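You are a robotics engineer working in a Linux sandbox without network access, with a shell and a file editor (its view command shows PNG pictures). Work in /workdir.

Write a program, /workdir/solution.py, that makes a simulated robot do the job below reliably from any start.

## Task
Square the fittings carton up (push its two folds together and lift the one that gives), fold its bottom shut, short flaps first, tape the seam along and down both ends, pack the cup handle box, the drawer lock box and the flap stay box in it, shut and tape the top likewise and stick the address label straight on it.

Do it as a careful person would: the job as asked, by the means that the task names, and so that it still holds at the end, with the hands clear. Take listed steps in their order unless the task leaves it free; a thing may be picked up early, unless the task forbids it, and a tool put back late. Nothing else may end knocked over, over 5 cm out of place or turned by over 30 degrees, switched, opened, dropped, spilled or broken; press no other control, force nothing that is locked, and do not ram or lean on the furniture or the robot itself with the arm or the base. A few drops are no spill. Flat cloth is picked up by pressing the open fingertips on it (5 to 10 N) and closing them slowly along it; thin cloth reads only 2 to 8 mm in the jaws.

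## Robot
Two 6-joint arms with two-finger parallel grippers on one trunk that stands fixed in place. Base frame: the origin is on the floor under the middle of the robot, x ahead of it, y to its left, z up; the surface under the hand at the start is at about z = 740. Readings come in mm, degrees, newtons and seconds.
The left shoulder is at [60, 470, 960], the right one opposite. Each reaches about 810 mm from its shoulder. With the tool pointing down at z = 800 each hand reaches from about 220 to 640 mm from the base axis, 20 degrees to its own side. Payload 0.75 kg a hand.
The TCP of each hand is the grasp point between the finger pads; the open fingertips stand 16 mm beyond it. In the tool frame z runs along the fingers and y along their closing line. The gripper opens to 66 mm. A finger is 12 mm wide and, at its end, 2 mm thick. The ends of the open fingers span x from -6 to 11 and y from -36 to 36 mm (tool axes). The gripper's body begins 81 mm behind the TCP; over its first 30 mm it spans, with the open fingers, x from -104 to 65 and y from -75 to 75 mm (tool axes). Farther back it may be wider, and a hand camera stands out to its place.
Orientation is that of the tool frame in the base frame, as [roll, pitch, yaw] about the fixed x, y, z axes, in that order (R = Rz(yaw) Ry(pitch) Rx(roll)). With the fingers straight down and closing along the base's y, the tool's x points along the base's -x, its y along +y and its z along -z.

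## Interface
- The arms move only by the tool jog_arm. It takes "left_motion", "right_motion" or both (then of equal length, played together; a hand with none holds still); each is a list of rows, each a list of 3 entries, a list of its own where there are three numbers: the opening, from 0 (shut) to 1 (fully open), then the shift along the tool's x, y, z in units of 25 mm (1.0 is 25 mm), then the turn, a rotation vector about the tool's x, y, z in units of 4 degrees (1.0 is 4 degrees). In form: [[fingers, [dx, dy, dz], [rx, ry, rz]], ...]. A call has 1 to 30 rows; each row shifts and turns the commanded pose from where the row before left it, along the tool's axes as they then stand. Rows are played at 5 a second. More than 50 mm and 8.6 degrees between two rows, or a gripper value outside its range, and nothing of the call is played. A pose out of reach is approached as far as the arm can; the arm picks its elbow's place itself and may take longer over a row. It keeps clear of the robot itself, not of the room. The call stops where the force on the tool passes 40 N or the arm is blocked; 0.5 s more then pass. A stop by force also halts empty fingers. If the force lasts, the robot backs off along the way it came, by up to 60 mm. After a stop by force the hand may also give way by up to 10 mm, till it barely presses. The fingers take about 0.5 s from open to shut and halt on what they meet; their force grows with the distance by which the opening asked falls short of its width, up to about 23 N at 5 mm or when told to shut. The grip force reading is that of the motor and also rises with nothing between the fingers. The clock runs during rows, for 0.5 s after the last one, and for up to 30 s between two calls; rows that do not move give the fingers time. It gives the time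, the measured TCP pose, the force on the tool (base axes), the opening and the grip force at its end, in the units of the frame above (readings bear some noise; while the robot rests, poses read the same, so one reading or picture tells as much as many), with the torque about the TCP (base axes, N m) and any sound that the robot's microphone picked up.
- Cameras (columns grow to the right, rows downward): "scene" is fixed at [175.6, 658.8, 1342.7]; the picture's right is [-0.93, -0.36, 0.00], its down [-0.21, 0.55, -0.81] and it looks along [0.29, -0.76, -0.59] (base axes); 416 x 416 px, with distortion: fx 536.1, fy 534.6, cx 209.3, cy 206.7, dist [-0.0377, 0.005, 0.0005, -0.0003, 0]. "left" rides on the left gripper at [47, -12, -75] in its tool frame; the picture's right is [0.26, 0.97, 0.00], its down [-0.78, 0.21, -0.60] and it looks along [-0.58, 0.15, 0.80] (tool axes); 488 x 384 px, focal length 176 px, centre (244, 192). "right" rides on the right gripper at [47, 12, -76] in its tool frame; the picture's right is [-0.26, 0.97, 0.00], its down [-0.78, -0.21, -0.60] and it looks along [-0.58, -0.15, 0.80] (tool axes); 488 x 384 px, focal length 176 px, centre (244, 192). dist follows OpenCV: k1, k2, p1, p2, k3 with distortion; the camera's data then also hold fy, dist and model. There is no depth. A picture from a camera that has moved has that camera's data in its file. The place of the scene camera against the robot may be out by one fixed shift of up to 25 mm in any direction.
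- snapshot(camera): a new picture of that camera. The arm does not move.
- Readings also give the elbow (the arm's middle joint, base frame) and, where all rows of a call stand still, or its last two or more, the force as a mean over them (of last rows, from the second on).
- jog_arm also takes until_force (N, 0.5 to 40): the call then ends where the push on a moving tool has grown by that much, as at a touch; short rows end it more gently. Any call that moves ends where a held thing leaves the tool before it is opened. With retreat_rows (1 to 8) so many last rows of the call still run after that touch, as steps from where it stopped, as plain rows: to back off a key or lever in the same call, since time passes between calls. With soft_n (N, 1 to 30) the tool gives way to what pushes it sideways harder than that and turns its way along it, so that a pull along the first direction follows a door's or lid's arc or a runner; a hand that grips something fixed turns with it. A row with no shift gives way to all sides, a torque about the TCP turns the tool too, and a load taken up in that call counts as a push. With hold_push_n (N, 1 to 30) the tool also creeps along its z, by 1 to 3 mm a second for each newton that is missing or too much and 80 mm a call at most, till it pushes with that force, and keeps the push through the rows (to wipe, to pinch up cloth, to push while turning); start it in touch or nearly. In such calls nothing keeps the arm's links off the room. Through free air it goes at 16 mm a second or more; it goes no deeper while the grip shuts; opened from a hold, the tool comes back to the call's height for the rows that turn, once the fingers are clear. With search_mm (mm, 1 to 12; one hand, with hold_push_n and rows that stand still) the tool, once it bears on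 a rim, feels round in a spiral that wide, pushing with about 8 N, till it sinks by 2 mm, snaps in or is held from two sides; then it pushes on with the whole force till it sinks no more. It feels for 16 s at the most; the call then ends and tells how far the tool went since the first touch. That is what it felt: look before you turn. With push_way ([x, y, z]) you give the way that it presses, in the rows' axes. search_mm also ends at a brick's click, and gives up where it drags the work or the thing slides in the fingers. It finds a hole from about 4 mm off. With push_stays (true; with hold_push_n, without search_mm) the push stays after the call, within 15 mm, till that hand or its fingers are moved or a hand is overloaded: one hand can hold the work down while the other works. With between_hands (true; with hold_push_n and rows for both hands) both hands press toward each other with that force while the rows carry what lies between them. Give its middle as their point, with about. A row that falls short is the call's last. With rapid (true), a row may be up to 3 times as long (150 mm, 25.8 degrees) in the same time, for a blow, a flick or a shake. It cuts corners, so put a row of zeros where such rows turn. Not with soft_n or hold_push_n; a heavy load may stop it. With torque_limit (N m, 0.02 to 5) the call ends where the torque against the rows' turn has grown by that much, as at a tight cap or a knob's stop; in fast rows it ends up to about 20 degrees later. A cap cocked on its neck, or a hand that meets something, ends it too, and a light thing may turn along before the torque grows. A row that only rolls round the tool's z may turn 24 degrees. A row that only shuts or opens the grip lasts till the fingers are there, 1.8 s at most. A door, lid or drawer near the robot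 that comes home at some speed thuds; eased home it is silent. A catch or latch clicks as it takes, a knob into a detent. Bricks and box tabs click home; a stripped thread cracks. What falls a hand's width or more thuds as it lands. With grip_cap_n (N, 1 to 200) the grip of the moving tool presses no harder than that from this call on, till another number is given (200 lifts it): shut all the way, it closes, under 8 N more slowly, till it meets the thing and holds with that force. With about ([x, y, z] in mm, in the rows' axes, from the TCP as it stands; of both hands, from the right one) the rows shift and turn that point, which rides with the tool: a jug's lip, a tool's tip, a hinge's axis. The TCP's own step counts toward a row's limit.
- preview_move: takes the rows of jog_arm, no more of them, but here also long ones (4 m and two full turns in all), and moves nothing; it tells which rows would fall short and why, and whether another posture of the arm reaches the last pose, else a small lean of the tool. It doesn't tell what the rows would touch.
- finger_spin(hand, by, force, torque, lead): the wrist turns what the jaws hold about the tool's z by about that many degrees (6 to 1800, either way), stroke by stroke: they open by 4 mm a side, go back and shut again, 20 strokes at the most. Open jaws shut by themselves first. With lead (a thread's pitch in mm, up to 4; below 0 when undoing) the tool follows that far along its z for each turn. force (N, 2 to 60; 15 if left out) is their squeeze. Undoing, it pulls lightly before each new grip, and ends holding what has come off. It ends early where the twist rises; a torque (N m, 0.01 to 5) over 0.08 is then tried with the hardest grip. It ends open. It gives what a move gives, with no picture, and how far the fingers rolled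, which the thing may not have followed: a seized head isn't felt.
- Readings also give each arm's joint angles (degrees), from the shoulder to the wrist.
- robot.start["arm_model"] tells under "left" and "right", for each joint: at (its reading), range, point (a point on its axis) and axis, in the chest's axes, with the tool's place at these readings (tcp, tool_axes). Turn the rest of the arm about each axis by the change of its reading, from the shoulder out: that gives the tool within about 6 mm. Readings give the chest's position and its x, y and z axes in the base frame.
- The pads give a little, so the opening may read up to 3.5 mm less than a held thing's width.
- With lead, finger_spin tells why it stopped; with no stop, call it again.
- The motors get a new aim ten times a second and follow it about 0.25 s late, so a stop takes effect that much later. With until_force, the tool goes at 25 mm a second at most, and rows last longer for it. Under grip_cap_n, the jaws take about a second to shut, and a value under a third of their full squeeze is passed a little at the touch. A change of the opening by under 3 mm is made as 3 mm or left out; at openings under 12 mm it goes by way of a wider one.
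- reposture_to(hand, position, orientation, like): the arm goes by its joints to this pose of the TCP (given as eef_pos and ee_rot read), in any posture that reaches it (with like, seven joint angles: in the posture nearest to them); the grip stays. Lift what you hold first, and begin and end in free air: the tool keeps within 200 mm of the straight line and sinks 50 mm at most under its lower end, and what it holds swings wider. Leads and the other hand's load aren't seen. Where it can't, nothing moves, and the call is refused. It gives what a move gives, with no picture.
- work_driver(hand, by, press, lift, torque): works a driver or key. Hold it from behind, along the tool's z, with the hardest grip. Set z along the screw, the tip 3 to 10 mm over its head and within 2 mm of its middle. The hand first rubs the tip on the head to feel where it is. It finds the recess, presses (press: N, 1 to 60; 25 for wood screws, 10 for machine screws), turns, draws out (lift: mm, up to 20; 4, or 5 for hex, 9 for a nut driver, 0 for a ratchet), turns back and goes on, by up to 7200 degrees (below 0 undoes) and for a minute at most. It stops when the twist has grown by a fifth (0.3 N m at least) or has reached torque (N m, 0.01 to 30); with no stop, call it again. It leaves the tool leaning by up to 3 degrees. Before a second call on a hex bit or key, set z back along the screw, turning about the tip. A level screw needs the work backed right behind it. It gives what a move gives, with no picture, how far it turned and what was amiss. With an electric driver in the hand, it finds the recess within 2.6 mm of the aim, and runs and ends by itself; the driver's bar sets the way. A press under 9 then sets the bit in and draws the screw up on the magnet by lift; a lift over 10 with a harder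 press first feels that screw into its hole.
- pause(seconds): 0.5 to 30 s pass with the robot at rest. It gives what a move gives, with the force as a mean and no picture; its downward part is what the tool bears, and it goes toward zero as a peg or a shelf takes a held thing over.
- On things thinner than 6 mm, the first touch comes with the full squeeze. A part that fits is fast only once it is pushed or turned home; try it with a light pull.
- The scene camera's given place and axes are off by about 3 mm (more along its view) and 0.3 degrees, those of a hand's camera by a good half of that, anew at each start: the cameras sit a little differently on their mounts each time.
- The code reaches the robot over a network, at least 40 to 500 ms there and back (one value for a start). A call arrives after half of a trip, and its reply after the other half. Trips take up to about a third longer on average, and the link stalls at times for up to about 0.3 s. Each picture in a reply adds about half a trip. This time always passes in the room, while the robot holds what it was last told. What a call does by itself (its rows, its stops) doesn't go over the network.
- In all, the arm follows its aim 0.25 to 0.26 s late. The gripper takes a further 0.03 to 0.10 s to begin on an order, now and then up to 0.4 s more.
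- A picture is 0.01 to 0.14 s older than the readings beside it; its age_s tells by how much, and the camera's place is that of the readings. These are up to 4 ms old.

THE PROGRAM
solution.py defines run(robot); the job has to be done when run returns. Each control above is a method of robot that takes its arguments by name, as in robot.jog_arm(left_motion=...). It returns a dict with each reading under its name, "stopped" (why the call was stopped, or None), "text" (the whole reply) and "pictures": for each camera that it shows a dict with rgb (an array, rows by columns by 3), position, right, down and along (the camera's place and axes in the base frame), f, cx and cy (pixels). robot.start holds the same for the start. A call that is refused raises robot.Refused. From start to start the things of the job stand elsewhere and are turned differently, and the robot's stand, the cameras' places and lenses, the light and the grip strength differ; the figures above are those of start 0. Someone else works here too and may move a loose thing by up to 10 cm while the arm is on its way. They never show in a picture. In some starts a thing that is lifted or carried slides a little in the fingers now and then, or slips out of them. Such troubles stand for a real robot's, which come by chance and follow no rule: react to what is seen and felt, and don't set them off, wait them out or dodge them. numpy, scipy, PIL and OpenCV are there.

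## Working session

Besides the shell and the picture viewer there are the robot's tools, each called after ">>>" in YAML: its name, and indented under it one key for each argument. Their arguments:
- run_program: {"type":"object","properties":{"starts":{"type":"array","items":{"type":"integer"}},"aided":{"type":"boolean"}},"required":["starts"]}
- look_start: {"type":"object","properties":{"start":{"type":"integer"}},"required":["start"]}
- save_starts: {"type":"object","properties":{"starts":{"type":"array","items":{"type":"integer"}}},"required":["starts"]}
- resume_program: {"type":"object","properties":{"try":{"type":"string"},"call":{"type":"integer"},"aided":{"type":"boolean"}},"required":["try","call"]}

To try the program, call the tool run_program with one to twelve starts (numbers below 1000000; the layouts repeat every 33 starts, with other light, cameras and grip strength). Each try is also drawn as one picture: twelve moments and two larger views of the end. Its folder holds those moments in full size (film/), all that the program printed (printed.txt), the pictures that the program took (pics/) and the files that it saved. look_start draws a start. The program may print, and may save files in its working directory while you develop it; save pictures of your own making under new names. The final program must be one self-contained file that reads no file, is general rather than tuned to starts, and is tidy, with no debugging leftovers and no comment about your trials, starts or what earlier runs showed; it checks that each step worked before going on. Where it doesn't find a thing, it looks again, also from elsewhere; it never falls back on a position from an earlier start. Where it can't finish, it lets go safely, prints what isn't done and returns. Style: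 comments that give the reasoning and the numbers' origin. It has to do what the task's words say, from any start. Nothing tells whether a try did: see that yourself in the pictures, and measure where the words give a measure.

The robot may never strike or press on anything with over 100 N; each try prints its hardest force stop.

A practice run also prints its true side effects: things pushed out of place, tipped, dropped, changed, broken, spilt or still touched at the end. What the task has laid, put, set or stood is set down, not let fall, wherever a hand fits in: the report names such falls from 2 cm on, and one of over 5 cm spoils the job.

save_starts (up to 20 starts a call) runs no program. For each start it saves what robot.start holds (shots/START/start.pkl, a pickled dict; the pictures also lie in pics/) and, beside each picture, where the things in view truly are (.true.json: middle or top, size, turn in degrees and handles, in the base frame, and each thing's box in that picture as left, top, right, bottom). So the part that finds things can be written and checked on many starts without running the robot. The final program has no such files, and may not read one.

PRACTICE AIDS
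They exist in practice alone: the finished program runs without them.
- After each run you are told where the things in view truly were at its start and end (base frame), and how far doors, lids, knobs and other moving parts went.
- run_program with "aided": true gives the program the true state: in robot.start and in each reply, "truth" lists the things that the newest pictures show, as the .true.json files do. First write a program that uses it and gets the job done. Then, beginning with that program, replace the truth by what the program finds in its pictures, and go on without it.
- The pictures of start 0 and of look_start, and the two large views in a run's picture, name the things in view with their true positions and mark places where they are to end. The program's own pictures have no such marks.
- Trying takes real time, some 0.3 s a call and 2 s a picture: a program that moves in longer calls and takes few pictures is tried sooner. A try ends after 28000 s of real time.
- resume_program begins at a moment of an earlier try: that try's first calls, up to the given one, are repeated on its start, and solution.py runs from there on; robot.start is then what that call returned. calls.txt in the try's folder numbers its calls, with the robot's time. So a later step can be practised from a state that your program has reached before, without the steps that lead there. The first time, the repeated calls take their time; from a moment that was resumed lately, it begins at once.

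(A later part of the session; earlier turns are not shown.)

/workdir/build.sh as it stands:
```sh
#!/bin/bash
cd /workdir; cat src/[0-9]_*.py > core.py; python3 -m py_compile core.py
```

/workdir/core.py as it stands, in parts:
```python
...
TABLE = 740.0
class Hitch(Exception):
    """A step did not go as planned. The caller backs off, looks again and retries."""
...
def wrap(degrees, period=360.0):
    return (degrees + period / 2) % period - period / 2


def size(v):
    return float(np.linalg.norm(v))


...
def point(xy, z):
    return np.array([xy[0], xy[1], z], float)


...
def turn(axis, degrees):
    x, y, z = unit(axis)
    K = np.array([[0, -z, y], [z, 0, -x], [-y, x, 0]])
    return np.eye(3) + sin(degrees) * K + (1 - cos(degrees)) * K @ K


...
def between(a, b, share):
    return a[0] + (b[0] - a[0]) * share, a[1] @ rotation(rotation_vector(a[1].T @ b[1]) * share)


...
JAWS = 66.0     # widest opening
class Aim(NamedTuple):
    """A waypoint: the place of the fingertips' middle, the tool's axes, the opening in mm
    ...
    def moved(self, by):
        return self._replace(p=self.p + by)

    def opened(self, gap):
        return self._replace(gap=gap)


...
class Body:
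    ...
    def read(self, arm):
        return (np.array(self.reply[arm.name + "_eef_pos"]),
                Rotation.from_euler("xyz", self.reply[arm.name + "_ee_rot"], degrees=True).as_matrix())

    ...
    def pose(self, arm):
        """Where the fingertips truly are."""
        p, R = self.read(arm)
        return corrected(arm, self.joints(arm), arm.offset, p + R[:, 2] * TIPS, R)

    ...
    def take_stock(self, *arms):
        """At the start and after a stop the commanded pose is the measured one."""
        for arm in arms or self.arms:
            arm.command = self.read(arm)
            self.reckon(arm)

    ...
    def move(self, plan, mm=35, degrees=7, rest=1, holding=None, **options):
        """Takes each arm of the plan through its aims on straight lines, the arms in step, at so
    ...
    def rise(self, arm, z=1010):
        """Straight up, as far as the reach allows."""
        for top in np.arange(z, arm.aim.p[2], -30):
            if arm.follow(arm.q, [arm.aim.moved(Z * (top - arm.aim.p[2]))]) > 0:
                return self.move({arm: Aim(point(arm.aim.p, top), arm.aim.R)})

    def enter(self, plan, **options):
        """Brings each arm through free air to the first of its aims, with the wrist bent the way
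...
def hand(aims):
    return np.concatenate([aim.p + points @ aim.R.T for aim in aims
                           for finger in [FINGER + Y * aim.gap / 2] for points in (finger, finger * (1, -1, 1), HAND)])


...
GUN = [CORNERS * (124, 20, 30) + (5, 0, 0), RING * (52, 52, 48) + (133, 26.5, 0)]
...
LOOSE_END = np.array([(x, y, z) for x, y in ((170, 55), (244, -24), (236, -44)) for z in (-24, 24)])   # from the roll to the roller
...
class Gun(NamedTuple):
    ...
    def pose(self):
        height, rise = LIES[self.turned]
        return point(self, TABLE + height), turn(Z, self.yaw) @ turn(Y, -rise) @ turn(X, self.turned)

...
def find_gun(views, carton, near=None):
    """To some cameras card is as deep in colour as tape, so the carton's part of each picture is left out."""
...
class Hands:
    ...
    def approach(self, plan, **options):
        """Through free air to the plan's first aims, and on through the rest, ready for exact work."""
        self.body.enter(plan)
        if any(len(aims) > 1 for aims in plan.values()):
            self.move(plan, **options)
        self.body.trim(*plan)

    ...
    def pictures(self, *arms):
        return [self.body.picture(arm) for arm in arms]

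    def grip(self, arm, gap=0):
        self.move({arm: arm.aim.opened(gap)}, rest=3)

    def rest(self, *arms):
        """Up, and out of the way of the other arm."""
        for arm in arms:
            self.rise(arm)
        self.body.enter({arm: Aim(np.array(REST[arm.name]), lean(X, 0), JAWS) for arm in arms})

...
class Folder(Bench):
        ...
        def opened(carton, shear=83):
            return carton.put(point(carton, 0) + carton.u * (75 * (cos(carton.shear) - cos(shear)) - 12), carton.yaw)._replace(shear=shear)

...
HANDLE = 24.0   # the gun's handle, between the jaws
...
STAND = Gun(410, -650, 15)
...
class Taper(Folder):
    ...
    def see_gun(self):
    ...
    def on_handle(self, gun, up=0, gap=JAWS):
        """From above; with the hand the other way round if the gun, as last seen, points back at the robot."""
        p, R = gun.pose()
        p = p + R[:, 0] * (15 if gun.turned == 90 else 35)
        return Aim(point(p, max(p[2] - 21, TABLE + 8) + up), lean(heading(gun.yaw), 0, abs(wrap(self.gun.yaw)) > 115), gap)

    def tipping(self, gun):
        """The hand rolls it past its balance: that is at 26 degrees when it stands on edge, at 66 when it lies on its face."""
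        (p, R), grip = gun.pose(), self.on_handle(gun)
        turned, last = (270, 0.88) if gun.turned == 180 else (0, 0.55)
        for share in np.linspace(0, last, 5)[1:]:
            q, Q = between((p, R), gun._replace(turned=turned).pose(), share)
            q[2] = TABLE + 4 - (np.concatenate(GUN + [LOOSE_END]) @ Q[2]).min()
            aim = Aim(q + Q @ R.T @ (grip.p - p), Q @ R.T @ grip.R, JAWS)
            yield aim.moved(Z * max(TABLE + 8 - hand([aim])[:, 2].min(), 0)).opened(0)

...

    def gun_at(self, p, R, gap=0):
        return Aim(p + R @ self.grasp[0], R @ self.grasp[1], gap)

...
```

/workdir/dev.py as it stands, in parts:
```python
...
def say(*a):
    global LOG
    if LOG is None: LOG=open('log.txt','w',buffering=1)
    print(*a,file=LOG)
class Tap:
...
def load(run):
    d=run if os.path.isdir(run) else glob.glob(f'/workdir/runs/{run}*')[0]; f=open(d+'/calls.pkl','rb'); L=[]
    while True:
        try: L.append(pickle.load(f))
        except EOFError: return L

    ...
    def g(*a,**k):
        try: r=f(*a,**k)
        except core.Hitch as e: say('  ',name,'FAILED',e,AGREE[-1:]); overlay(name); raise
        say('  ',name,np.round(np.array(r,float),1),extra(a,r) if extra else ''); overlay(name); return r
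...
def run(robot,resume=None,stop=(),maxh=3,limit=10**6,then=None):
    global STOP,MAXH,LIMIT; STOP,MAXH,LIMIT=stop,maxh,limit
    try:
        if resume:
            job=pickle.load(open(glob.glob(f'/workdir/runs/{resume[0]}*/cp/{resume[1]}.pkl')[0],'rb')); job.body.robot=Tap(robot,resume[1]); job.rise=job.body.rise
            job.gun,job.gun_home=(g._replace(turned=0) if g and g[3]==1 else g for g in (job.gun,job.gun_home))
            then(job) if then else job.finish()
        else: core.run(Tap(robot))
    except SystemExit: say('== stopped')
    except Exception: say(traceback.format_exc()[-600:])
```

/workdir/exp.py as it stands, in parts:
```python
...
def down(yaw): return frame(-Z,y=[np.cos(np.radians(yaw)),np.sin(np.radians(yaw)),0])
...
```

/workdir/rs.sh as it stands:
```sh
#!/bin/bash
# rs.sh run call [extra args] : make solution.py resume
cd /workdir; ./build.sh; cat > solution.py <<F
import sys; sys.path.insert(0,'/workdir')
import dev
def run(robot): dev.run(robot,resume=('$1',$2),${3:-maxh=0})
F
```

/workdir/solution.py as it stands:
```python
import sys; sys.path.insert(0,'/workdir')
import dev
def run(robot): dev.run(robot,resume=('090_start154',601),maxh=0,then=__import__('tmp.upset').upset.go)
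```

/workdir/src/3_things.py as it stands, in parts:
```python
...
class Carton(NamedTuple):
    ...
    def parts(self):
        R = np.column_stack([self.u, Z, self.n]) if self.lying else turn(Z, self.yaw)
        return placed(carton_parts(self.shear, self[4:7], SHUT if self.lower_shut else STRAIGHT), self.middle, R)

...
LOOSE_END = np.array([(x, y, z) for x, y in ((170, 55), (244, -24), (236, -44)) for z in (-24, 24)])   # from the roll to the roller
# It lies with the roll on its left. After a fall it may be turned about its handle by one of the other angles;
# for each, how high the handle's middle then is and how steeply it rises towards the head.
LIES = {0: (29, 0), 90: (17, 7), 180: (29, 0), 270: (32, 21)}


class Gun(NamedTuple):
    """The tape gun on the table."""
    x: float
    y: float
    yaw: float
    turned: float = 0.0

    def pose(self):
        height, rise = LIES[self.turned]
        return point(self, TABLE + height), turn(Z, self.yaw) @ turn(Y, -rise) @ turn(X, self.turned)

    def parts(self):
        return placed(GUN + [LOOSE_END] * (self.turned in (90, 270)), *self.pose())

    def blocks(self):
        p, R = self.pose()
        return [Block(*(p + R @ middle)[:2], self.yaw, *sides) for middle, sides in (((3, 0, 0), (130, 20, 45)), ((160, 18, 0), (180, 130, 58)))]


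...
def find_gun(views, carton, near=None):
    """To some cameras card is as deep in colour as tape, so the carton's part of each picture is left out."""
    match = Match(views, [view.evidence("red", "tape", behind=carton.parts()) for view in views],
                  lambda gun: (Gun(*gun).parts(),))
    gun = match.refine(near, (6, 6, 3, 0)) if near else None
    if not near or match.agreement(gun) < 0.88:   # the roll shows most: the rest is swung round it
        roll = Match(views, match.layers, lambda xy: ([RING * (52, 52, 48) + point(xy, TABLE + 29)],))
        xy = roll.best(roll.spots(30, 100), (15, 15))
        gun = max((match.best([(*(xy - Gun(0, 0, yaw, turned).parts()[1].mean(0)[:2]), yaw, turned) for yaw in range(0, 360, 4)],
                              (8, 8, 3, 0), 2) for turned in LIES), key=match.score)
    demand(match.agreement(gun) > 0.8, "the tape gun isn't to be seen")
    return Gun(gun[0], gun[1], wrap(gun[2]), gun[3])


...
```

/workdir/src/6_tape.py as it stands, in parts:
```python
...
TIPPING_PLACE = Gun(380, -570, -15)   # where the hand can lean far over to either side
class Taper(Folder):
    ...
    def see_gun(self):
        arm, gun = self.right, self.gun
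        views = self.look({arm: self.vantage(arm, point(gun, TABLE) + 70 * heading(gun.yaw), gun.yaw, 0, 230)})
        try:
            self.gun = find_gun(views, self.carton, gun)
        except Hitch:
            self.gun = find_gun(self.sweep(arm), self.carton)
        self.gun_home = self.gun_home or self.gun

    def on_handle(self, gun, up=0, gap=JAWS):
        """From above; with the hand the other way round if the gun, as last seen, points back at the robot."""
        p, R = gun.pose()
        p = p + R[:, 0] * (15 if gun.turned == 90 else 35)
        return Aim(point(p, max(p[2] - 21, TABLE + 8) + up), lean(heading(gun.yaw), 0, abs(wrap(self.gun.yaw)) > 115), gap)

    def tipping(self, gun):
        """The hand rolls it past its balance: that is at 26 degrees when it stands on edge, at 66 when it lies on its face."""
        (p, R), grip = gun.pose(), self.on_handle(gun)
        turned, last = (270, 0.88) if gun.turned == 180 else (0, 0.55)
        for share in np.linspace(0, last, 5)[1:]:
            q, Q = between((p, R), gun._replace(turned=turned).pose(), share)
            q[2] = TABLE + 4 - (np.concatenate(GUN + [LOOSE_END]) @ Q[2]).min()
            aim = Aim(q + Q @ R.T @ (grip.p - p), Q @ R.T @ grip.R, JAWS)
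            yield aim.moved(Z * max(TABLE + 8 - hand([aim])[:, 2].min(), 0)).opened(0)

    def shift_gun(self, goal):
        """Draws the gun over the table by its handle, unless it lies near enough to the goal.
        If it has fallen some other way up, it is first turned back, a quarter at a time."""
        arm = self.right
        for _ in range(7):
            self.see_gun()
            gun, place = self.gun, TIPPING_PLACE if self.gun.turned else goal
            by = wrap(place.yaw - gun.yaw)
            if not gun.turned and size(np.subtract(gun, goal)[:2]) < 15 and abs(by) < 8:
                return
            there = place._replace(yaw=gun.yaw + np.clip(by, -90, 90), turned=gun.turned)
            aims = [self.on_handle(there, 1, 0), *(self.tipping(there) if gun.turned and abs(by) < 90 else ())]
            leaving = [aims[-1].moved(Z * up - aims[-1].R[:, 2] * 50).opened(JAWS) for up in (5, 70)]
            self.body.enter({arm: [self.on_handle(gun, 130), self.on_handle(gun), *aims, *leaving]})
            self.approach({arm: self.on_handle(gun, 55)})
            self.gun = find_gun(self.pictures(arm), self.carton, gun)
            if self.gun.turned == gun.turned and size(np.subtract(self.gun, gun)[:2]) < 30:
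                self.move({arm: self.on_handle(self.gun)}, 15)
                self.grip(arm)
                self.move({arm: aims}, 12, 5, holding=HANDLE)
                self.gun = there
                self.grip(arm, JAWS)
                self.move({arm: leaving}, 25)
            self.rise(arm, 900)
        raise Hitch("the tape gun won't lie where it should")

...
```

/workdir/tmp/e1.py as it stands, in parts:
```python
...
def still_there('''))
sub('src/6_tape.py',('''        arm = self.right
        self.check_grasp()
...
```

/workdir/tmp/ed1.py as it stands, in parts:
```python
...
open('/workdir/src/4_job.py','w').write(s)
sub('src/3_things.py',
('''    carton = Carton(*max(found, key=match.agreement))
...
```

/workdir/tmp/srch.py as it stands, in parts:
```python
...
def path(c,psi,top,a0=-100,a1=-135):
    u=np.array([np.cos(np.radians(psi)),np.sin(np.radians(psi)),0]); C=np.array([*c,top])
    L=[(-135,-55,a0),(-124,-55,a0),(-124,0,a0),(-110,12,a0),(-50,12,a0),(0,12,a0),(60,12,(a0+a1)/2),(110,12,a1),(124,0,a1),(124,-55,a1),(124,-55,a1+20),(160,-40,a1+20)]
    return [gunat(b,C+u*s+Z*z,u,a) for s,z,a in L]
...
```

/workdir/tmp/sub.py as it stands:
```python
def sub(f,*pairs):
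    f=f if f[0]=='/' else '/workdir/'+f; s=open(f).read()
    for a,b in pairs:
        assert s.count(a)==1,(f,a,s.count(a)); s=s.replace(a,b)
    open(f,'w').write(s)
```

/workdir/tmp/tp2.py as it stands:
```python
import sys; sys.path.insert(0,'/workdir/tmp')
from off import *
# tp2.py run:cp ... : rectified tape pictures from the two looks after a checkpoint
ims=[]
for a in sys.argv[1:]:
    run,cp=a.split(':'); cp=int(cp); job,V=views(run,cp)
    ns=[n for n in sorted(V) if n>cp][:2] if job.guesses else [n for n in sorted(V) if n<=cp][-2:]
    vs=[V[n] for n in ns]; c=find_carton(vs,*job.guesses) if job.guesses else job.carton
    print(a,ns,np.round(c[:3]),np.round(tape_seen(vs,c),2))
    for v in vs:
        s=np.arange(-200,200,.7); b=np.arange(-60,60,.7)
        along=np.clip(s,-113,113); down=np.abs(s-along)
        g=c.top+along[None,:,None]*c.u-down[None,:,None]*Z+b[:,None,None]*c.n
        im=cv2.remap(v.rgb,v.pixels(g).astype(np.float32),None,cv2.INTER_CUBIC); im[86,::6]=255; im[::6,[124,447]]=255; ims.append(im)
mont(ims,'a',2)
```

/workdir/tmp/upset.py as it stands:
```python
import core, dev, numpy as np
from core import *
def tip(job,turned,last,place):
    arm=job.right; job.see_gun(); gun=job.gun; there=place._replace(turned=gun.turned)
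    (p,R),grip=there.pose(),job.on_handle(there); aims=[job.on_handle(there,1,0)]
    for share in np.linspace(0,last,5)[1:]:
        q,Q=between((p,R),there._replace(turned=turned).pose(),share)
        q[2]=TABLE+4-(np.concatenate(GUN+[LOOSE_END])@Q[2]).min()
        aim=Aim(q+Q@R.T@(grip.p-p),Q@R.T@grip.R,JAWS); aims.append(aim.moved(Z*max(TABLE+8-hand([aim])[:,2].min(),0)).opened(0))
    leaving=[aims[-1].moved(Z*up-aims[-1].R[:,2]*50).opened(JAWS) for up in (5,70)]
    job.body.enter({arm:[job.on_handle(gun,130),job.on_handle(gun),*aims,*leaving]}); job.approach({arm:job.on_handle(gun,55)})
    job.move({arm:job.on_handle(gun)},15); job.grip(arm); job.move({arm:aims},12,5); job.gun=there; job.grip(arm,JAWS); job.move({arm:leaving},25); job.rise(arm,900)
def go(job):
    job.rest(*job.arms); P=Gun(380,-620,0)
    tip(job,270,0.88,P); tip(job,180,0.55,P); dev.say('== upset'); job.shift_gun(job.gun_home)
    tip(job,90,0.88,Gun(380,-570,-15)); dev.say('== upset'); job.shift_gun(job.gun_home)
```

View /workdir/tmp/b.png

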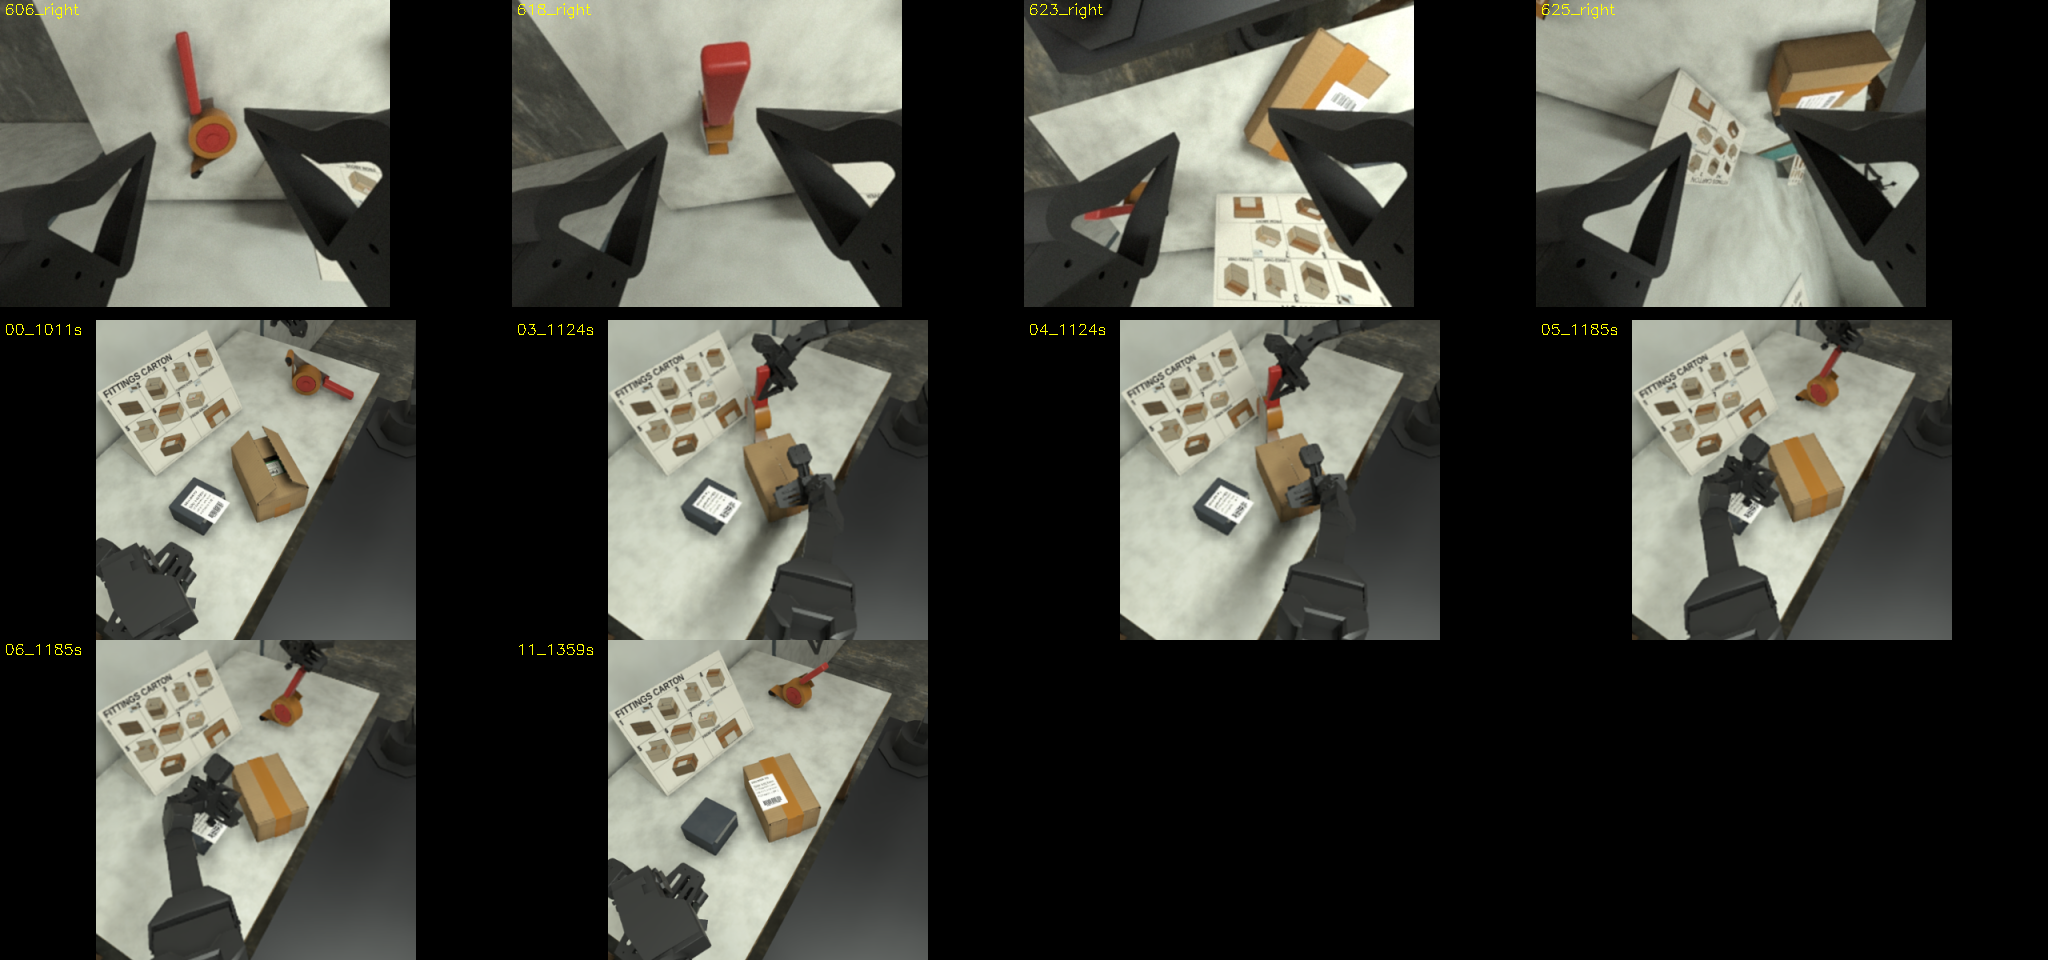

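```bash
cd /workdir; python3 - <<'E'
import sys; sys.path.insert(0,'tmp')
from sub import sub
sub('src/3_things.py',('''# It lies with the roll on its left. After a fall it may be turned about its handle by one of the other angles;
# for each, how high the handle's middle then is and how steeply it rises towards the head.
LIES = {0: (29, 0), 90: (17, 7), 180: (29, 0), 270: (32, 21)}
''','''# It lies flat with the roll on its left, but a fall may leave it on any other face of its hull. For each: the turn
# about the handle, the height of the handle's middle, its rise towards the head, and where the hand has room on it.
FLAT, ROLL_UP, FACE_DOWN, HEAD_UP, HANDLE_UP = range(5)
LIES = {FLAT: (0, 29, 0, 35), ROLL_UP: (90, 17, 7, 15), FACE_DOWN: (180, 29, 0, 35), HEAD_UP: (270, 32, 21, 10), HANDLE_UP: (270, 172, -50, 10)}
'''),('    turned: float = 0.0\n','    lie: int = FLAT\n'),
('''        height, rise = LIES[self.turned]
        return point(self, TABLE + height), turn(Z, self.yaw) @ turn(Y, -rise) @ turn(X, self.turned)''',
'''        turned, height, rise, _ = LIES[self.lie]
        return point(self, TABLE + height), turn(Z, self.yaw) @ turn(Y, -rise) @ turn(X, turned)'''),
('(self.turned in (90, 270))','(self.lie not in (FLAT, FACE_DOWN))'),
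('''Gun(0, 0, yaw, turned).parts()[1].mean(0)[:2]), yaw, turned)''','''Gun(0, 0, yaw, lie).parts()[1].mean(0)[:2]), yaw, lie)'''),('for turned in LIES','for lie in LIES'))
sub('src/6_tape.py',('(15 if gun.turned == 90 else 35)','LIES[gun.lie][3]'),
('turned, last = (270, 0.88) if gun.turned == 180 else (0, 0.55)','lie, last = (HEAD_UP, 0.88) if gun.lie == FACE_DOWN else (FLAT, 0.55)'),
('gun._replace(turned=turned)','gun._replace(lie=lie)'),
('gun, place = self.gun, TIPPING_PLACE if self.gun.turned else goal','gun, place = self.gun, goal if self.gun.lie == FLAT else TIPPING_PLACE'),
('if not gun.turned and size','if gun.lie == FLAT and size'),
('turned=gun.turned)','lie=HEAD_UP if gun.lie == HANDLE_UP else gun.lie)'),
('if gun.turned and abs(by) < 90','if gun.lie != FLAT and abs(by) < 90'),
('self.gun.turned == gun.turned','self.gun.lie == gun.lie'),
('self.rise(arm, 900)','self.rise(arm, 1000)'),('gun.yaw, 0, 230)','gun.yaw, 0, 260)'),
("If it has fallen some other way up, it is first turned back, a quarter at a time.","If it has fallen some other way up, it is first turned back, a quarter at a time; a raised handle is pressed down."))
sub('dev.py',('g._replace(turned=0) if g and g[3]==1 else g','g._replace(lie=0) if g and g[3]==1 else g'))
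s=open('tmp/upset.py').read().replace('turned=gun.turned','lie=gun.lie').replace('turned=turned','lie=turned').replace('job.rise(arm,900)','job.rise(arm,1000)')
s=s[:s.index('def go')]+'''def go(job):
    job.rest(*job.arms); P=Gun(380,-620,0)
    tip(job,HEAD_UP,0.88,P); dev.say('== upset'); job.shift_gun(job.gun_home)
    tip(job,ROLL_UP,0.88,Gun(380,-570,-15)); dev.say('== upset'); job.shift_gun(job.gun_home)
    tip(job,ROLL_UP,0.88,Gun(380,-570,-15)); tip(job,FACE_DOWN,0.55,Gun(380,-570,-15)); dev.say('== upset'); job.shift_gun(job.gun_home)
'''
open('tmp/upset.py','w').write(s)
E
./rs.sh 090_start154 601 "maxh=0,then=__import__('tmp.upset').upset.go"; python3 tmp/tp2.py 090_start154:559
```

```text
090_start154:559 [563, 564] [ 357. -133.  141.] [1. 1. 1.]
```

>>> resume_program:
  try: "090_start154"
  call: 601
  aided: true

```text
start 154: the program ran to its end; ended at 1410 s after 57 calls; force stops 0; side effects: none; picture: runs/092_start154/film.png
truly, at the start (base frame, mm): fittings carton middle [368.0, -184.0, 742.0], turned -86.0 degrees; cup handle box middle [527.0, 257.0, 761.0], turned 59.0 degrees; fittings carton inside top [323.0, -187.0, 818.0], turned -86.0 degrees; drawer lock box middle [317.0, 35.0, 760.0], turned 43.0 degrees; flap stay box middle [353.0, 280.0, 757.0], turned 11.0 degrees; address label middle [460.0, 52.0, 815.0], turned -91.0 degrees; label feeder middle [486.0, 52.0, 777.0], turned -91.0 degrees; fittings carton left bottom flap middle [281.0, -156.0, 748.0], turned to 0.0 degrees (shut 90.0, open 0.0); fittings carton left wall middle [365.0, -149.0, 748.0], turned to 2.0 degrees (shut 90.0, open 0.0); fittings carton front bottom flap middle [279.0, -191.0, 742.0], turned to 0.0 degrees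 (shut 90.0, open 0.0); fittings carton left top flap middle [450.0, -142.0, 748.0], turned to 0.0 degrees (shut 90.0, open 0.0); fittings carton front top flap middle [457.0, -177.0, 742.0], turned to 0.0 degrees (shut 90.0, open 0.0); fittings carton back wall middle [380.0, -333.0, 751.0], turned to 178.0 degrees (shut 90.0, open 0.0); fittings carton back bottom flap middle [291.0, -340.0, 751.0], turned to 0.0 degrees (shut 90.0, open 0.0); fittings carton back top flap middle [468.0, -327.0, 751.0], turned to 0.0 degrees (shut 90.0, open 0.0)
truly, at the end (base frame, mm): fittings carton middle [410.0, -71.0, 792.0], turned -39.0 degrees; address label middle [383.0, -96.0, 846.0], turned -128.0 degrees; red tape gun middle [648.0, -619.0, 789.0], turned -169.0 degrees; fittings carton right top flap middle [419.0, -179.0, 837.0], turned to 92.5 degrees (shut 90.0, open 0.0); fittings carton right wall middle [449.0, -202.0, 792.0], turned to 89.2 degrees (shut 90.0, open 0.0); fittings carton back top flap middle [339.0, -162.0, 843.0], turned to 90.1 degrees (shut 90.0, open 0.0); label feeder middle [486.0, 52.0, 777.0], turned -91.0 degrees; fittings carton back wall middle [314.0, -192.0, 792.0], turned to 90.8 degrees (shut 90.0, open 0.0)
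truly, parts that move: fittings carton left bottom flap turns from 90 (shut) to 0 (open) degrees: 0 at the start, 0 to 0 on the way, 0 at the end; fittings carton left wall turns from 90 (shut) to 0 (open) degrees: 2 at the start, 2 to 89.2 on the way, 89.2 at the end; fittings carton front bottom flap turns from 90 (shut) to 0 (open) degrees: 0 at the start, 0 to 0 on the way, 0 at the end; fittings carton left top flap turns from 90 (shut) to 0 (open) degrees: 0 at the start, 0 to 93.1 on the way, 93.1 at the end; fittings carton front top flap turns from 90 (shut) to 0 (open) degrees: 0 at the start, 0 to 90.4 on the way, 90.4 at the end; fittings carton back wall turns from 90 (shut) to 0 (open) degrees: 178 at the start, 90.8 to 178 on the way, 90.8 at the end; fittings carton back bottom flap turns from 90 (shut) to 0 (open) degrees: 0 at the start, 0 to 0 on the way, 0 at the end; fittings carton back top flap turns from 90 (shut) to 0 (open) degrees: 0 at the start, 0 to 90.1 on the way, 90.1 at the end
```

```bash
cd /workdir; grep -v "^#" runs/092_start154/log.txt | cut -c1-150
```

```text
   find_gun [ 490.3 -637.2    9.4    0. ] agree 0.92 true [501.0, -634.0, 769.0] 10.0 0
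== upset
   find_gun [ 412.3 -752.6    1.2    0. ] agree 0.94 true [425.0, -751.0, 769.0] 3.0 0
   find_gun [ 411.  -752.5    2.2    0. ] agree 0.96 true [425.0, -751.0, 769.0] 3.0 0
   find_gun [ 366.7 -564.5    5.8    0. ] agree 0.94 true [377.0, -563.0, 769.0] 7.0 0
   find_gun [ 366.6 -564.5    5.9    0. ] agree 0.93 true [377.0, -563.0, 769.0] 7.0 0
== upset
   find_gun FAILED the tape gun isn't to be seen [np.float64(0.5262954369682908)]
   find_gun FAILED the tape gun isn't to be seen [np.float64(0.0023752969121140144)]
65, in shift_gun
    self.see_gun()
    ~~~~~~~~~~~~^^
  File "/workdir/core.py", line 1541, in see_gun
    self.gun = find_gun(self.sweep(arm), self.carton)
               ~~~~~~~~^^^^^^^^^^^^^^^^^^^^^^^^^^^^^^
  File "/workdir/dev.py", line 55, in g
    try: r=f(*a,**k)
           ~^^^^^^^^
  File "/workdir/core.py", line 799, in find_gun
    demand(match.agreement(gun) > 0.8, "the tape gun isn't to be seen")
    ~~~~~~^^^^^^^^^^^^^^^^^^^^^^^^^^^^^^^^^^^^^^^^^^^^^^^^^^^^^^^^^^^^^
  File "/workdir/core.py", line 27, in demand
    raise Hitch(trouble)
core.Hitch: the tape gun isn't to be seen
```

View /workdir/tmp/a.png

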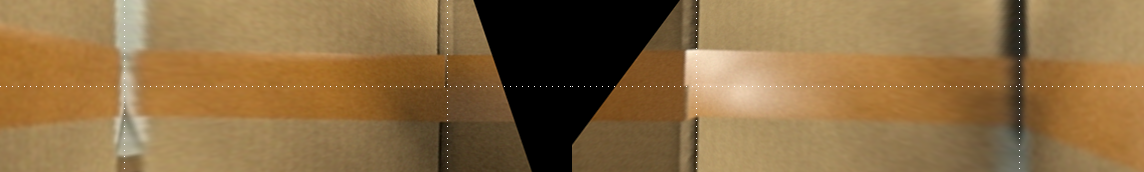

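```bash
cd /workdir; grep "^#" runs/092_start154/log.txt | sed -n '9,15p;28,42p' | cut -c1-100; python3 - <<'E'
import sys; sys.path.insert(0,'/workdir/tmp')
from off import *
for n,name,k,r in dev.load('092_start154'):
    t=[t for t in r.get('truth') or [] if 'gun' in t['name']]
    if t and (609<n<620 or n>632): print(n,name,t[0]['handles'],t[0]['centre'],t[0]['yaw'],t[0]['tilt'],r.get('heard'))
E
ls runs/092_start154/pics | tail -5; ls runs/092_start154/film
```

```text
#611 t1317 r [ 525 -631  748] e[-1  0 -1] F[1 0 5] o22
#613 t1325 r [ 414 -642  813] e[ 0  2 -3] F[-2  0 -2] o22
#614 t1327 r [ 414 -642  813] e[ 1  2 -1] F[-1  0  0] o66
#615 t1329 r [ 412 -593  893] e[-1  3 -5] F[ 2  0 -7] o66
#616 t1331 r [ 412 -593 1000] e[-1  3 -4] F[ 1  0 -6] o66
#617 t1334 r [ 470 -620 1000] e[-1  2  1] F[-3  2 -1] o66
#619 t1338 r [ 447 -752  878] e[0 0 1] F[-4  3  0] o66
#635 t1366 r [ 401 -561  803] e[3 0 2] F[0 0 1] o66
#636 t1368 r [ 401 -561  748] e[0 1 0] F[1 0 1] o66
#637 t1369 r [ 401 -561  748] e[-1  1 -1] F[0 0 5] o22
#638 t1375 r [ 419 -559  808] e[-3  2 -2] F[-2  3 -2] o22
#639 t1377 r [ 419 -559  808] e[-2  1 -2] F[-2  2 -1] o66
#640 t1379 r [ 406 -606  887] e[-3  2 -2] F[ 3 -2 -4] o66
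#641 t1381 r [ 406 -606 1000] e[-2  2 -2] F[ 0 -1 -2] o66
#642 t1384 r [ 467 -593 1000] e[-2  3  1] F[-3  1 -1] o66
#644 t1387 l [ 310  330 1010] e[1 0 3] F[ 0  0 -2] o66
#645 t1388 r [ 467 -593 1010] e[-1  3  0] F[-4  1 -2] o66
#646 t1391 l [ 310  330 1000] e[0 0 4] F[0 0 2] o66 | r [ 310 -450 1000] e[0 2 1] F[3 0 2] o66
#647 t1393 r [ 300 -300 1040] e[0 1 1] F[-2 -1 -1] o66
#649 t1397 r [ 420 -470 1030] e[-3  1  0] F[-2  0 -1] o66
#651 t1400 r [ 470 -300 1010] e[1 2 1] F[-3  0 -2] o66
#653 t1403 r [ 340 -240 1010] e[-1  1  0] F[2 2 1] o66
610 jog_arm [[501.0, -634.0, 769.0]] [590.0, -600.0, 769.0] 10.0 0 None
611 jog_arm [[501.0, -632.0, 769.0]] [590.0, -599.0, 769.0] 10.0 0 None
612 jog_arm [[391.0, -616.0, 801.0]] [486.0, -618.0, 807.0] -5.0 70 None
613 jog_arm [[391.0, -615.0, 807.0]] [486.0, -618.0, 816.0] -4.0 78 None
614 jog_arm [[390.0, -601.0, 791.0]] [485.0, -603.0, 795.0] -2.0 90 None
615 jog_arm [[410.0, -550.0, 895.0]] [476.0, -575.0, 832.0] -22.0 85 None
616 jog_arm [[409.0, -550.0, 1003.0]] [475.0, -575.0, 939.0] -22.0 85 None
617 jog_arm [[425.0, -751.0, 769.0]] [517.0, -729.0, 769.0] 3.0 0 None
618 snapshot [[425.0, -751.0, 769.0]] [517.0, -729.0, 769.0] 3.0 0 None
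619 jog_arm [[425.0, -751.0, 769.0]] [517.0, -729.0, 769.0] 3.0 0 None
633 jog_arm [[377.0, -563.0, 769.0]] [468.0, -535.0, 769.0] 7.0 0 None
634 jog_arm [[377.0, -563.0, 769.0]] [468.0, -535.0, 769.0] 7.0 0 None
635 jog_arm [[377.0, -563.0, 769.0]] [468.0, -535.0, 769.0] 7.0 0 None
636 jog_arm [[377.0, -563.0, 769.0]] [468.0, -535.0, 769.0] 7.0 0 None
637 jog_arm [[376.0, -560.0, 769.0]] [468.0, -533.0, 769.0] 6.0 0 None
638 jog_arm [[388.0, -567.0, 810.0]] [480.0, -579.0, 832.0] -10.0 78 None
639 jog_arm [[391.0, -572.0, 791.0]] [484.0, -585.0, 806.0] -9.0 84 None
640 jog_arm [[386.0, -624.0, 885.0]] [478.0, -622.0, 860.0] 0.0 83 None
641 jog_arm [[436.0, -617.0, 964.0]] [504.0, -620.0, 897.0] -5.0 85 None
642 jog_arm [[739.0, -601.0, 772.0]] [648.0, -619.0, 789.0] -169.0 90 None
643 snapshot [[739.0, -601.0, 772.0]] [648.0, -619.0, 789.0] -169.0 90 None
644 jog_arm [[739.0, -601.0, 772.0]] [648.0, -619.0, 789.0] -169.0 90 None
645 jog_arm [[739.0, -601.0, 772.0]] [648.0, -619.0, 789.0] -169.0 90 None
646 jog_arm [[739.0, -601.0, 772.0]] [648.0, -619.0, 789.0] -169.0 90 None
649 jog_arm [[739.0, -601.0, 772.0]] [648.0, -619.0, 789.0] -169.0 90 None
650 snapshot [[739.0, -601.0, 772.0]] [648.0, -619.0, 789.0] -169.0 90 None
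651 jog_arm [[739.0, -601.0, 772.0]] [648.0, -619.0, 789.0] -169.0 90 None
652 snapshot [[739.0, -601.0, 772.0]] [648.0, -619.0, 789.0] -169.0 90 None
657 jog_arm [[739.0, -601.0, 772.0]] [648.0, -619.0, 789.0] -169.0 90 None
658 snapshot [[739.0, -601.0, 772.0]] [648.0, -619.0, 789.0] -169.0 90 None
714_right.png
716_right.json
716_right.png
718_right.json
718_right.png
00_1295s.png
01_1295s.png
02_1295s.png
03_1364s.png
04_1364s.png
05_1364s.png
06_1364s.png
07_1364s.png
08_1364s.png
09_1410s.png
10_1410s.png
11_1410s.png
```

```bash
cd /workdir; python3 - <<'E'
import sys; sys.path.insert(0,'tmp')
from sub import sub
s=open('src/6_tape.py').read()
a=s.index('    def tipping'); b=s.index('    def gun_at')
s=s[:a]+'''    def tipping(self, gun, tipped):
        """The hand rolls it past its balance: that is at 26 degrees when it stands on edge, at 66 when it lies on its face."""
        (p, R), grip = gun.pose(), self.on_handle(gun)
        for share in np.linspace(0, 0.55 if tipped.lie in (FLAT, FACE_DOWN) else 0.88, 5)[1:]:
            q, Q = between((p, R), tipped.pose(), share)
            q[2] = TABLE + 4 - (np.concatenate(GUN + [LOOSE_END]) @ Q[2]).min()
            aim = Aim(q + Q @ R.T @ (grip.p - p), Q @ R.T @ grip.R, JAWS)
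            yield aim.moved(Z * max(TABLE + 8 - hand([aim])[:, 2].min(), 0)).opened(0)

    def handle_gun(self, there, lie):
        """Draws the gun there by its handle, and tips it if it is to lie another way. The open hand
        comes upright before it rises, or its lower finger would take the handle along."""
        arm, gun, end = self.right, self.gun, there._replace(lie=lie)
        aims = [self.on_handle(there, 1, 0), *(self.tipping(there, end) if there.lie != lie else ())]
        leaving = [self.on_handle(end, up) for up in (2, 130)]
        self.body.enter({arm: [self.on_handle(gun, 130), self.on_handle(gun), *aims, *leaving]})
        self.approach({arm: self.on_handle(gun, 55)})
        self.gun = find_gun(self.pictures(arm), self.carton, gun)
        if self.gun.lie == gun.lie and size(np.subtract(self.gun, gun)[:2]) < 30:
            self.move({arm: self.on_handle(self.gun)}, 15)
            self.grip(arm)
            self.move({arm: aims}, 12, 5, holding=HANDLE)
            self.gun = end
            self.grip(arm, JAWS)
            self.move({arm: leaving}, 25)
        self.rise(arm, 1000)

    def shift_gun(self, goal):
        """If it has fallen some other way up, it is first turned back, a quarter at a time; a raised handle is pressed down."""
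        for _ in range(7):
            self.see_gun()
            gun, place = self.gun, goal if self.gun.lie == FLAT else TIPPING_PLACE
            by = wrap(place.yaw - gun.yaw)
            if gun.lie == FLAT and size(np.subtract(gun, goal)[:2]) < 15 and abs(by) < 8:
                return
            there = Gun(*place[:2], gun.yaw + np.clip(by, -90, 90), HEAD_UP if gun.lie == HANDLE_UP else gun.lie)
            self.handle_gun(there, there.lie if abs(by) > 90 else HEAD_UP if gun.lie == FACE_DOWN else FLAT)
        raise Hitch("the tape gun won't lie where it should")

'''+s[b:]
open('src/6_tape.py','w').write(s)
open('tmp/upset.py','w').write('''import core, dev, numpy as np
from core import *
def tip(job,lie,place):
    job.see_gun(); job.handle_gun(place._replace(lie=job.gun.lie),lie)
def go(job):
    job.rest(*job.arms); P=Gun(380,-620,0); Q=Gun(380,-570,-15)
    tip(job,ROLL_UP,Q); dev.say('== upset'); job.shift_gun(STAND)
    tip(job,ROLL_UP,Q); tip(job,FACE_DOWN,Q); dev.say('== upset'); job.shift_gun(STAND)
    tip(job,HEAD_UP,P); job.see_gun(); job.handle_gun(P._replace(lie=HANDLE_UP),HANDLE_UP); dev.say('== upset'); job.shift_gun(job.gun_home)
''')
E
./rs.sh 090_start154 601 "maxh=0,then=__import__('tmp.upset').upset.go"
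```

```text
(no output)
```

>>> resume_program:
  try: "090_start154"
  call: 601
  aided: true

```text
start 154: the program ran to its end; ended at 1530 s after 116 calls; force stops 0; side effects: none; picture: runs/093_start154/film.png
truly, at the start (base frame, mm): fittings carton middle [368.0, -184.0, 742.0], turned -86.0 degrees; cup handle box middle [527.0, 257.0, 761.0], turned 59.0 degrees; fittings carton inside top [323.0, -187.0, 818.0], turned -86.0 degrees; drawer lock box middle [317.0, 35.0, 760.0], turned 43.0 degrees; flap stay box middle [353.0, 280.0, 757.0], turned 11.0 degrees; address label middle [460.0, 52.0, 815.0], turned -91.0 degrees; label feeder middle [486.0, 52.0, 777.0], turned -91.0 degrees; fittings carton left bottom flap middle [281.0, -156.0, 748.0], turned to 0.0 degrees (shut 90.0, open 0.0); fittings carton left wall middle [365.0, -149.0, 748.0], turned to 2.0 degrees (shut 90.0, open 0.0); fittings carton front bottom flap middle [279.0, -191.0, 742.0], turned to 0.0 degrees (shut 90.0, open 0.0); fittings carton left top flap middle [450.0, -142.0, 748.0], turned to 0.0 degrees (shut 90.0, open 0.0); fittings carton front top flap middle [457.0, -177.0, 742.0], turned to 0.0 degrees (shut 90.0, open 0.0); fittings carton back wall middle [380.0, -333.0, 751.0], turned to 178.0 degrees (shut 90.0, open 0.0); fittings carton back bottom flap middle [291.0, -340.0, 751.0], turned to 0.0 degrees (shut 90.0, open 0.0); fittings carton back top flap middle [468.0, -327.0, 751.0], turned to 0.0 degrees (shut 90.0, open 0.0)
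truly, at the end (base frame, mm): fittings carton middle [410.0, -71.0, 792.0], turned -39.0 degrees; address label middle [383.0, -96.0, 846.0], turned -128.0 degrees; red tape gun middle [469.0, -537.0, 769.0], turned 7.0 degrees; label feeder middle [486.0, 52.0, 777.0], turned -91.0 degrees; fittings carton right wall middle [449.0, -202.0, 792.0], turned to 89.2 degrees (shut 90.0, open 0.0); fittings carton right top flap middle [419.0, -179.0, 837.0], turned to 92.5 degrees (shut 90.0, open 0.0); fittings carton back top flap middle [339.0, -162.0, 843.0], turned to 90.1 degrees (shut 90.0, open 0.0)
truly, parts that move: fittings carton left bottom flap turns from 90 (shut) to 0 (open) degrees: 0 at the start, 0 to 0 on the way, 0 at the end; fittings carton left wall turns from 90 (shut) to 0 (open) degrees: 2 at the start, 2 to 89.2 on the way, 89.2 at the end; fittings carton front bottom flap turns from 90 (shut) to 0 (open) degrees: 0 at the start, 0 to 0 on the way, 0 at the end; fittings carton left top flap turns from 90 (shut) to 0 (open) degrees: 0 at the start, 0 to 93.1 on the way, 93.1 at the end; fittings carton front top flap turns from 90 (shut) to 0 (open) degrees: 0 at the start, 0 to 90.4 on the way, 90.4 at the end; fittings carton back wall turns from 90 (shut) to 0 (open) degrees: 178 at the start, 90.8 to 178 on the way, 90.8 at the end; fittings carton back bottom flap turns from 90 (shut) to 0 (open) degrees: 0 at the start, 0 to 0 on the way, 0 at the end; fittings carton back top flap turns from 90 (shut) to 0 (open) degrees: 0 at the start, 0 to 90.1 on the way, 90.1 at the end
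```

```bash
cd /workdir; grep -v "^#" runs/093_start154/log.txt | cut -c1-150
```

```text
   find_gun [ 490.5 -637.2    9.1    0. ] agree 0.91 true [501.0, -634.0, 769.0] 10.0 0
   find_gun [ 489.  -636.2    9.4    0. ] agree 0.95 true [501.0, -634.0, 769.0] 10.0 0
== upset
   find_gun [ 377.  -574.8    9.2    0. ] agree 0.94 true [388.0, -573.0, 769.0] 10.0 0
   find_gun [ 378.  -573.9    8.7    0. ] agree 0.96 true [388.0, -573.0, 769.0] 10.0 0
   find_gun [ 408.5 -646.9   15.1    0. ] agree 0.94 true [420.0, -644.0, 769.0] 16.0 0
   find_gun [ 408.2 -646.4   14.8    0. ] agree 0.94 true [420.0, -644.0, 769.0] 16.0 0
   find_gun [ 409.6 -645.7   14.9    0. ] agree 0.97 true [420.0, -644.0, 769.0] 16.0 0
   find_gun [ 354.1 -567.2    5.1    0. ] agree 0.94 true [366.0, -565.0, 769.0] 5.0 0
   find_gun [ 355.4 -565.5    4.4    0. ] agree 0.95 true [366.0, -565.0, 769.0] 5.0 0
== upset
   find_gun [ 365.  -575.4    7.5    0. ] agree 0.94 true [376.0, -573.0, 769.0] 8.0 0
   find_gun [ 366.6 -574.3    7.     0. ] agree 0.95 true [376.0, -573.0, 769.0] 8.0 0
   find_gun [ 409.4 -648.2   15.6    0. ] agree 0.94 true [421.0, -646.0, 769.0] 16.0 0
   find_gun [ 409.9 -648.    15.5    0. ] agree 0.94 true [421.0, -646.0, 769.0] 16.0 0
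   find_gun [ 410.3 -647.    15.1    0. ] agree 0.97 true [421.0, -646.0, 769.0] 16.0 0
   find_gun [ 355.7 -607.8    4.4    3. ] agree 0.91 true [365.0, -605.0, 772.0] 4.0 90
   find_gun [ 353.3 -606.1    3.7    3. ] agree 0.95 true [365.0, -605.0, 772.0] 4.0 90
== upset
   find_gun [ 247.7 -613.8   -0.8    3. ] agree 0.94 true [260.0, -615.0, 769.0] 0.0 90
   find_gun [ 248.4 -614.4   -0.5    3. ] agree 0.95 true [260.0, -615.0, 769.0] 0.0 90
   find_gun [ 389.1 -562.5  -35.8    0. ] agree 0.94 true [398.0, -561.0, 769.0] -35.0 0
   find_gun [ 385.7 -559.8  -36.     0. ] agree 0.96 true [398.0, -561.0, 769.0] -35.0 0
   find_gun [ 368.4 -566.7    6.3    0. ] agree 0.93 true [378.0, -565.0, 769.0] 7.0 0
```

```bash
cd /workdir; cat > tmp/upset.py <<'E'
import core, dev, numpy as np
from core import *
def tip(job,lie,place):
    job.see_gun(); job.handle_gun(place._replace(lie=job.gun.lie),lie)
def go(job):
    job.body.reply=job.body.robot.start; job.body.take_stock(); job.rise(job.right,1000); job.gun=Gun(380,-620,0)
    P=Gun(380,-620,0); Q=Gun(380,-570,-15)
    job.shift_gun(STAND); dev.say('== ok')
    tip(job,HEAD_UP,P); tip(job,FACE_DOWN,P); dev.say('== upset'); job.shift_gun(job.gun_home)
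E
./rs.sh 090_start154 601 "maxh=0,then=__import__('tmp.upset').upset.go"; grep -n "^61[6-8]" runs/091_start154/calls.txt | cut -c1-100
```

```text
616:616 1330.0 s jog_arm
617:617 1333.5 s jog_arm
618:618 1334.0 s snapshot
```

>>> resume_program:
  try: "091_start154"
  call: 617
  aided: true

```text
start 154: the program ran to its end; ended at 1469 s after 72 calls; force stops 0; side effects: none; picture: runs/094_start154/film.png
truly, at the start (base frame, mm): fittings carton middle [368.0, -184.0, 742.0], turned -86.0 degrees; cup handle box middle [527.0, 257.0, 761.0], turned 59.0 degrees; fittings carton inside top [323.0, -187.0, 818.0], turned -86.0 degrees; drawer lock box middle [317.0, 35.0, 760.0], turned 43.0 degrees; flap stay box middle [353.0, 280.0, 757.0], turned 11.0 degrees; address label middle [460.0, 52.0, 815.0], turned -91.0 degrees; label feeder middle [486.0, 52.0, 777.0], turned -91.0 degrees; fittings carton left bottom flap middle [281.0, -156.0, 748.0], turned to 0.0 degrees (shut 90.0, open 0.0); fittings carton left wall middle [365.0, -149.0, 748.0], turned to 2.0 degrees (shut 90.0, open 0.0); fittings carton front bottom flap middle [279.0, -191.0, 742.0], turned to 0.0 degrees (shut 90.0, open 0.0); fittings carton left top flap middle [450.0, -142.0, 748.0], turned to 0.0 degrees (shut 90.0, open 0.0); fittings carton front top flap middle [457.0, -177.0, 742.0], turned to 0.0 degrees (shut 90.0, open 0.0); fittings carton back wall middle [380.0, -333.0, 751.0], turned to 178.0 degrees (shut 90.0, open 0.0); fittings carton back bottom flap middle [291.0, -340.0, 751.0], turned to 0.0 degrees (shut 90.0, open 0.0); fittings carton back top flap middle [468.0, -327.0, 751.0], turned to 0.0 degrees (shut 90.0, open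 0.0)
truly, at the end (base frame, mm): fittings carton middle [410.0, -71.0, 792.0], turned -39.0 degrees; address label middle [383.0, -96.0, 846.0], turned -128.0 degrees; red tape gun middle [484.0, -611.0, 767.0], turned 18.0 degrees; label feeder middle [486.0, 52.0, 777.0], turned -91.0 degrees; fittings carton back wall middle [314.0, -192.0, 792.0], turned to 90.8 degrees (shut 90.0, open 0.0)
truly, parts that move: fittings carton left bottom flap turns from 90 (shut) to 0 (open) degrees: 0 at the start, 0 to 0 on the way, 0 at the end; fittings carton left wall turns from 90 (shut) to 0 (open) degrees: 2 at the start, 2 to 89.2 on the way, 89.2 at the end; fittings carton front bottom flap turns from 90 (shut) to 0 (open) degrees: 0 at the start, 0 to 0 on the way, 0 at the end; fittings carton left top flap turns from 90 (shut) to 0 (open) degrees: 0 at the start, 0 to 93.1 on the way, 93.1 at the end; fittings carton front top flap turns from 90 (shut) to 0 (open) degrees: 0 at the start, 0 to 90.4 on the way, 90.4 at the end; fittings carton back wall turns from 90 (shut) to 0 (open) degrees: 178 at the start, 90.8 to 178 on the way, 90.8 at the end; fittings carton back bottom flap turns from 90 (shut) to 0 (open) degrees: 0 at the start, 0 to 0 on the way, 0 at the end; fittings carton back top flap turns from 90 (shut) to 0 (open) degrees: 0 at the start, 0 to 90.1 on the way, 90.1 at the end
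```

```bash
cd /workdir; grep -v "^#" runs/094_start154/log.txt | cut -c1-150
```

```text
   find_gun FAILED the tape gun isn't to be seen [np.float64(0.7037910393615091)]
   find_gun [ 466.3 -602.2  -12.     4. ] agree 0.90 true [477.0, -601.0, 908.0] -9.0 90
   find_gun [ 467.5 -602.6  -10.7    4. ] agree 0.94 true [477.0, -601.0, 908.0] -9.0 90
   find_gun [ 385.  -553.1  -38.2    0. ] agree 0.94 true [395.0, -552.0, 769.0] -37.0 0
   find_gun [ 383.  -550.8  -38.1    0. ] agree 0.96 true [395.0, -552.0, 769.0] -37.0 0
   find_gun [ 414.  -648.5   14.3    0. ] agree 0.94 true [425.0, -646.0, 769.0] 15.0 0
== ok
   find_gun [ 414.  -648.1   13.9    0. ] agree 0.94 true [425.0, -646.0, 769.0] 15.0 0
   find_gun [ 413.7 -647.5   14.     0. ] agree 0.97 true [425.0, -646.0, 769.0] 15.0 0
   find_gun [ 351.2 -605.7    1.9    3. ] agree 0.91 true [360.0, -604.0, 772.0] 2.0 90
   find_gun [ 349.1 -604.6    1.4    3. ] agree 0.95 true [360.0, -604.0, 772.0] 2.0 90
== upset
   find_gun [ 374.9 -625.7 -163.2    2. ] agree 0.88 true [390.0, -623.0, 761.0] 18.0 176
   find_gun FAILED the tape gun isn't to be seen [np.float64(0.0)]
^^^^^^^^^^^^^^^^^^^^^^^^^^^^^^^^^^^
  File "/workdir/core.py", line 1567, in handle_gun
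    self.gun = find_gun(self.pictures(arm), self.carton, gun)
               ~~~~~~~~^^^^^^^^^^^^^^^^^^^^^^^^^^^^^^^^^^^^^^
  File "/workdir/dev.py", line 55, in g
    try: r=f(*a,**k)
           ~^^^^^^^^
  File "/workdir/core.py", line 799, in find_gun
    demand(match.agreement(gun) > 0.8, "the tape gun isn't to be seen")
    ~~~~~~^^^^^^^^^^^^^^^^^^^^^^^^^^^^^^^^^^^^^^^^^^^^^^^^^^^^^^^^^^^^^
  File "/workdir/core.py", line 27, in demand
    raise Hitch(trouble)
core.Hitch: the tape gun isn't to be seen
```

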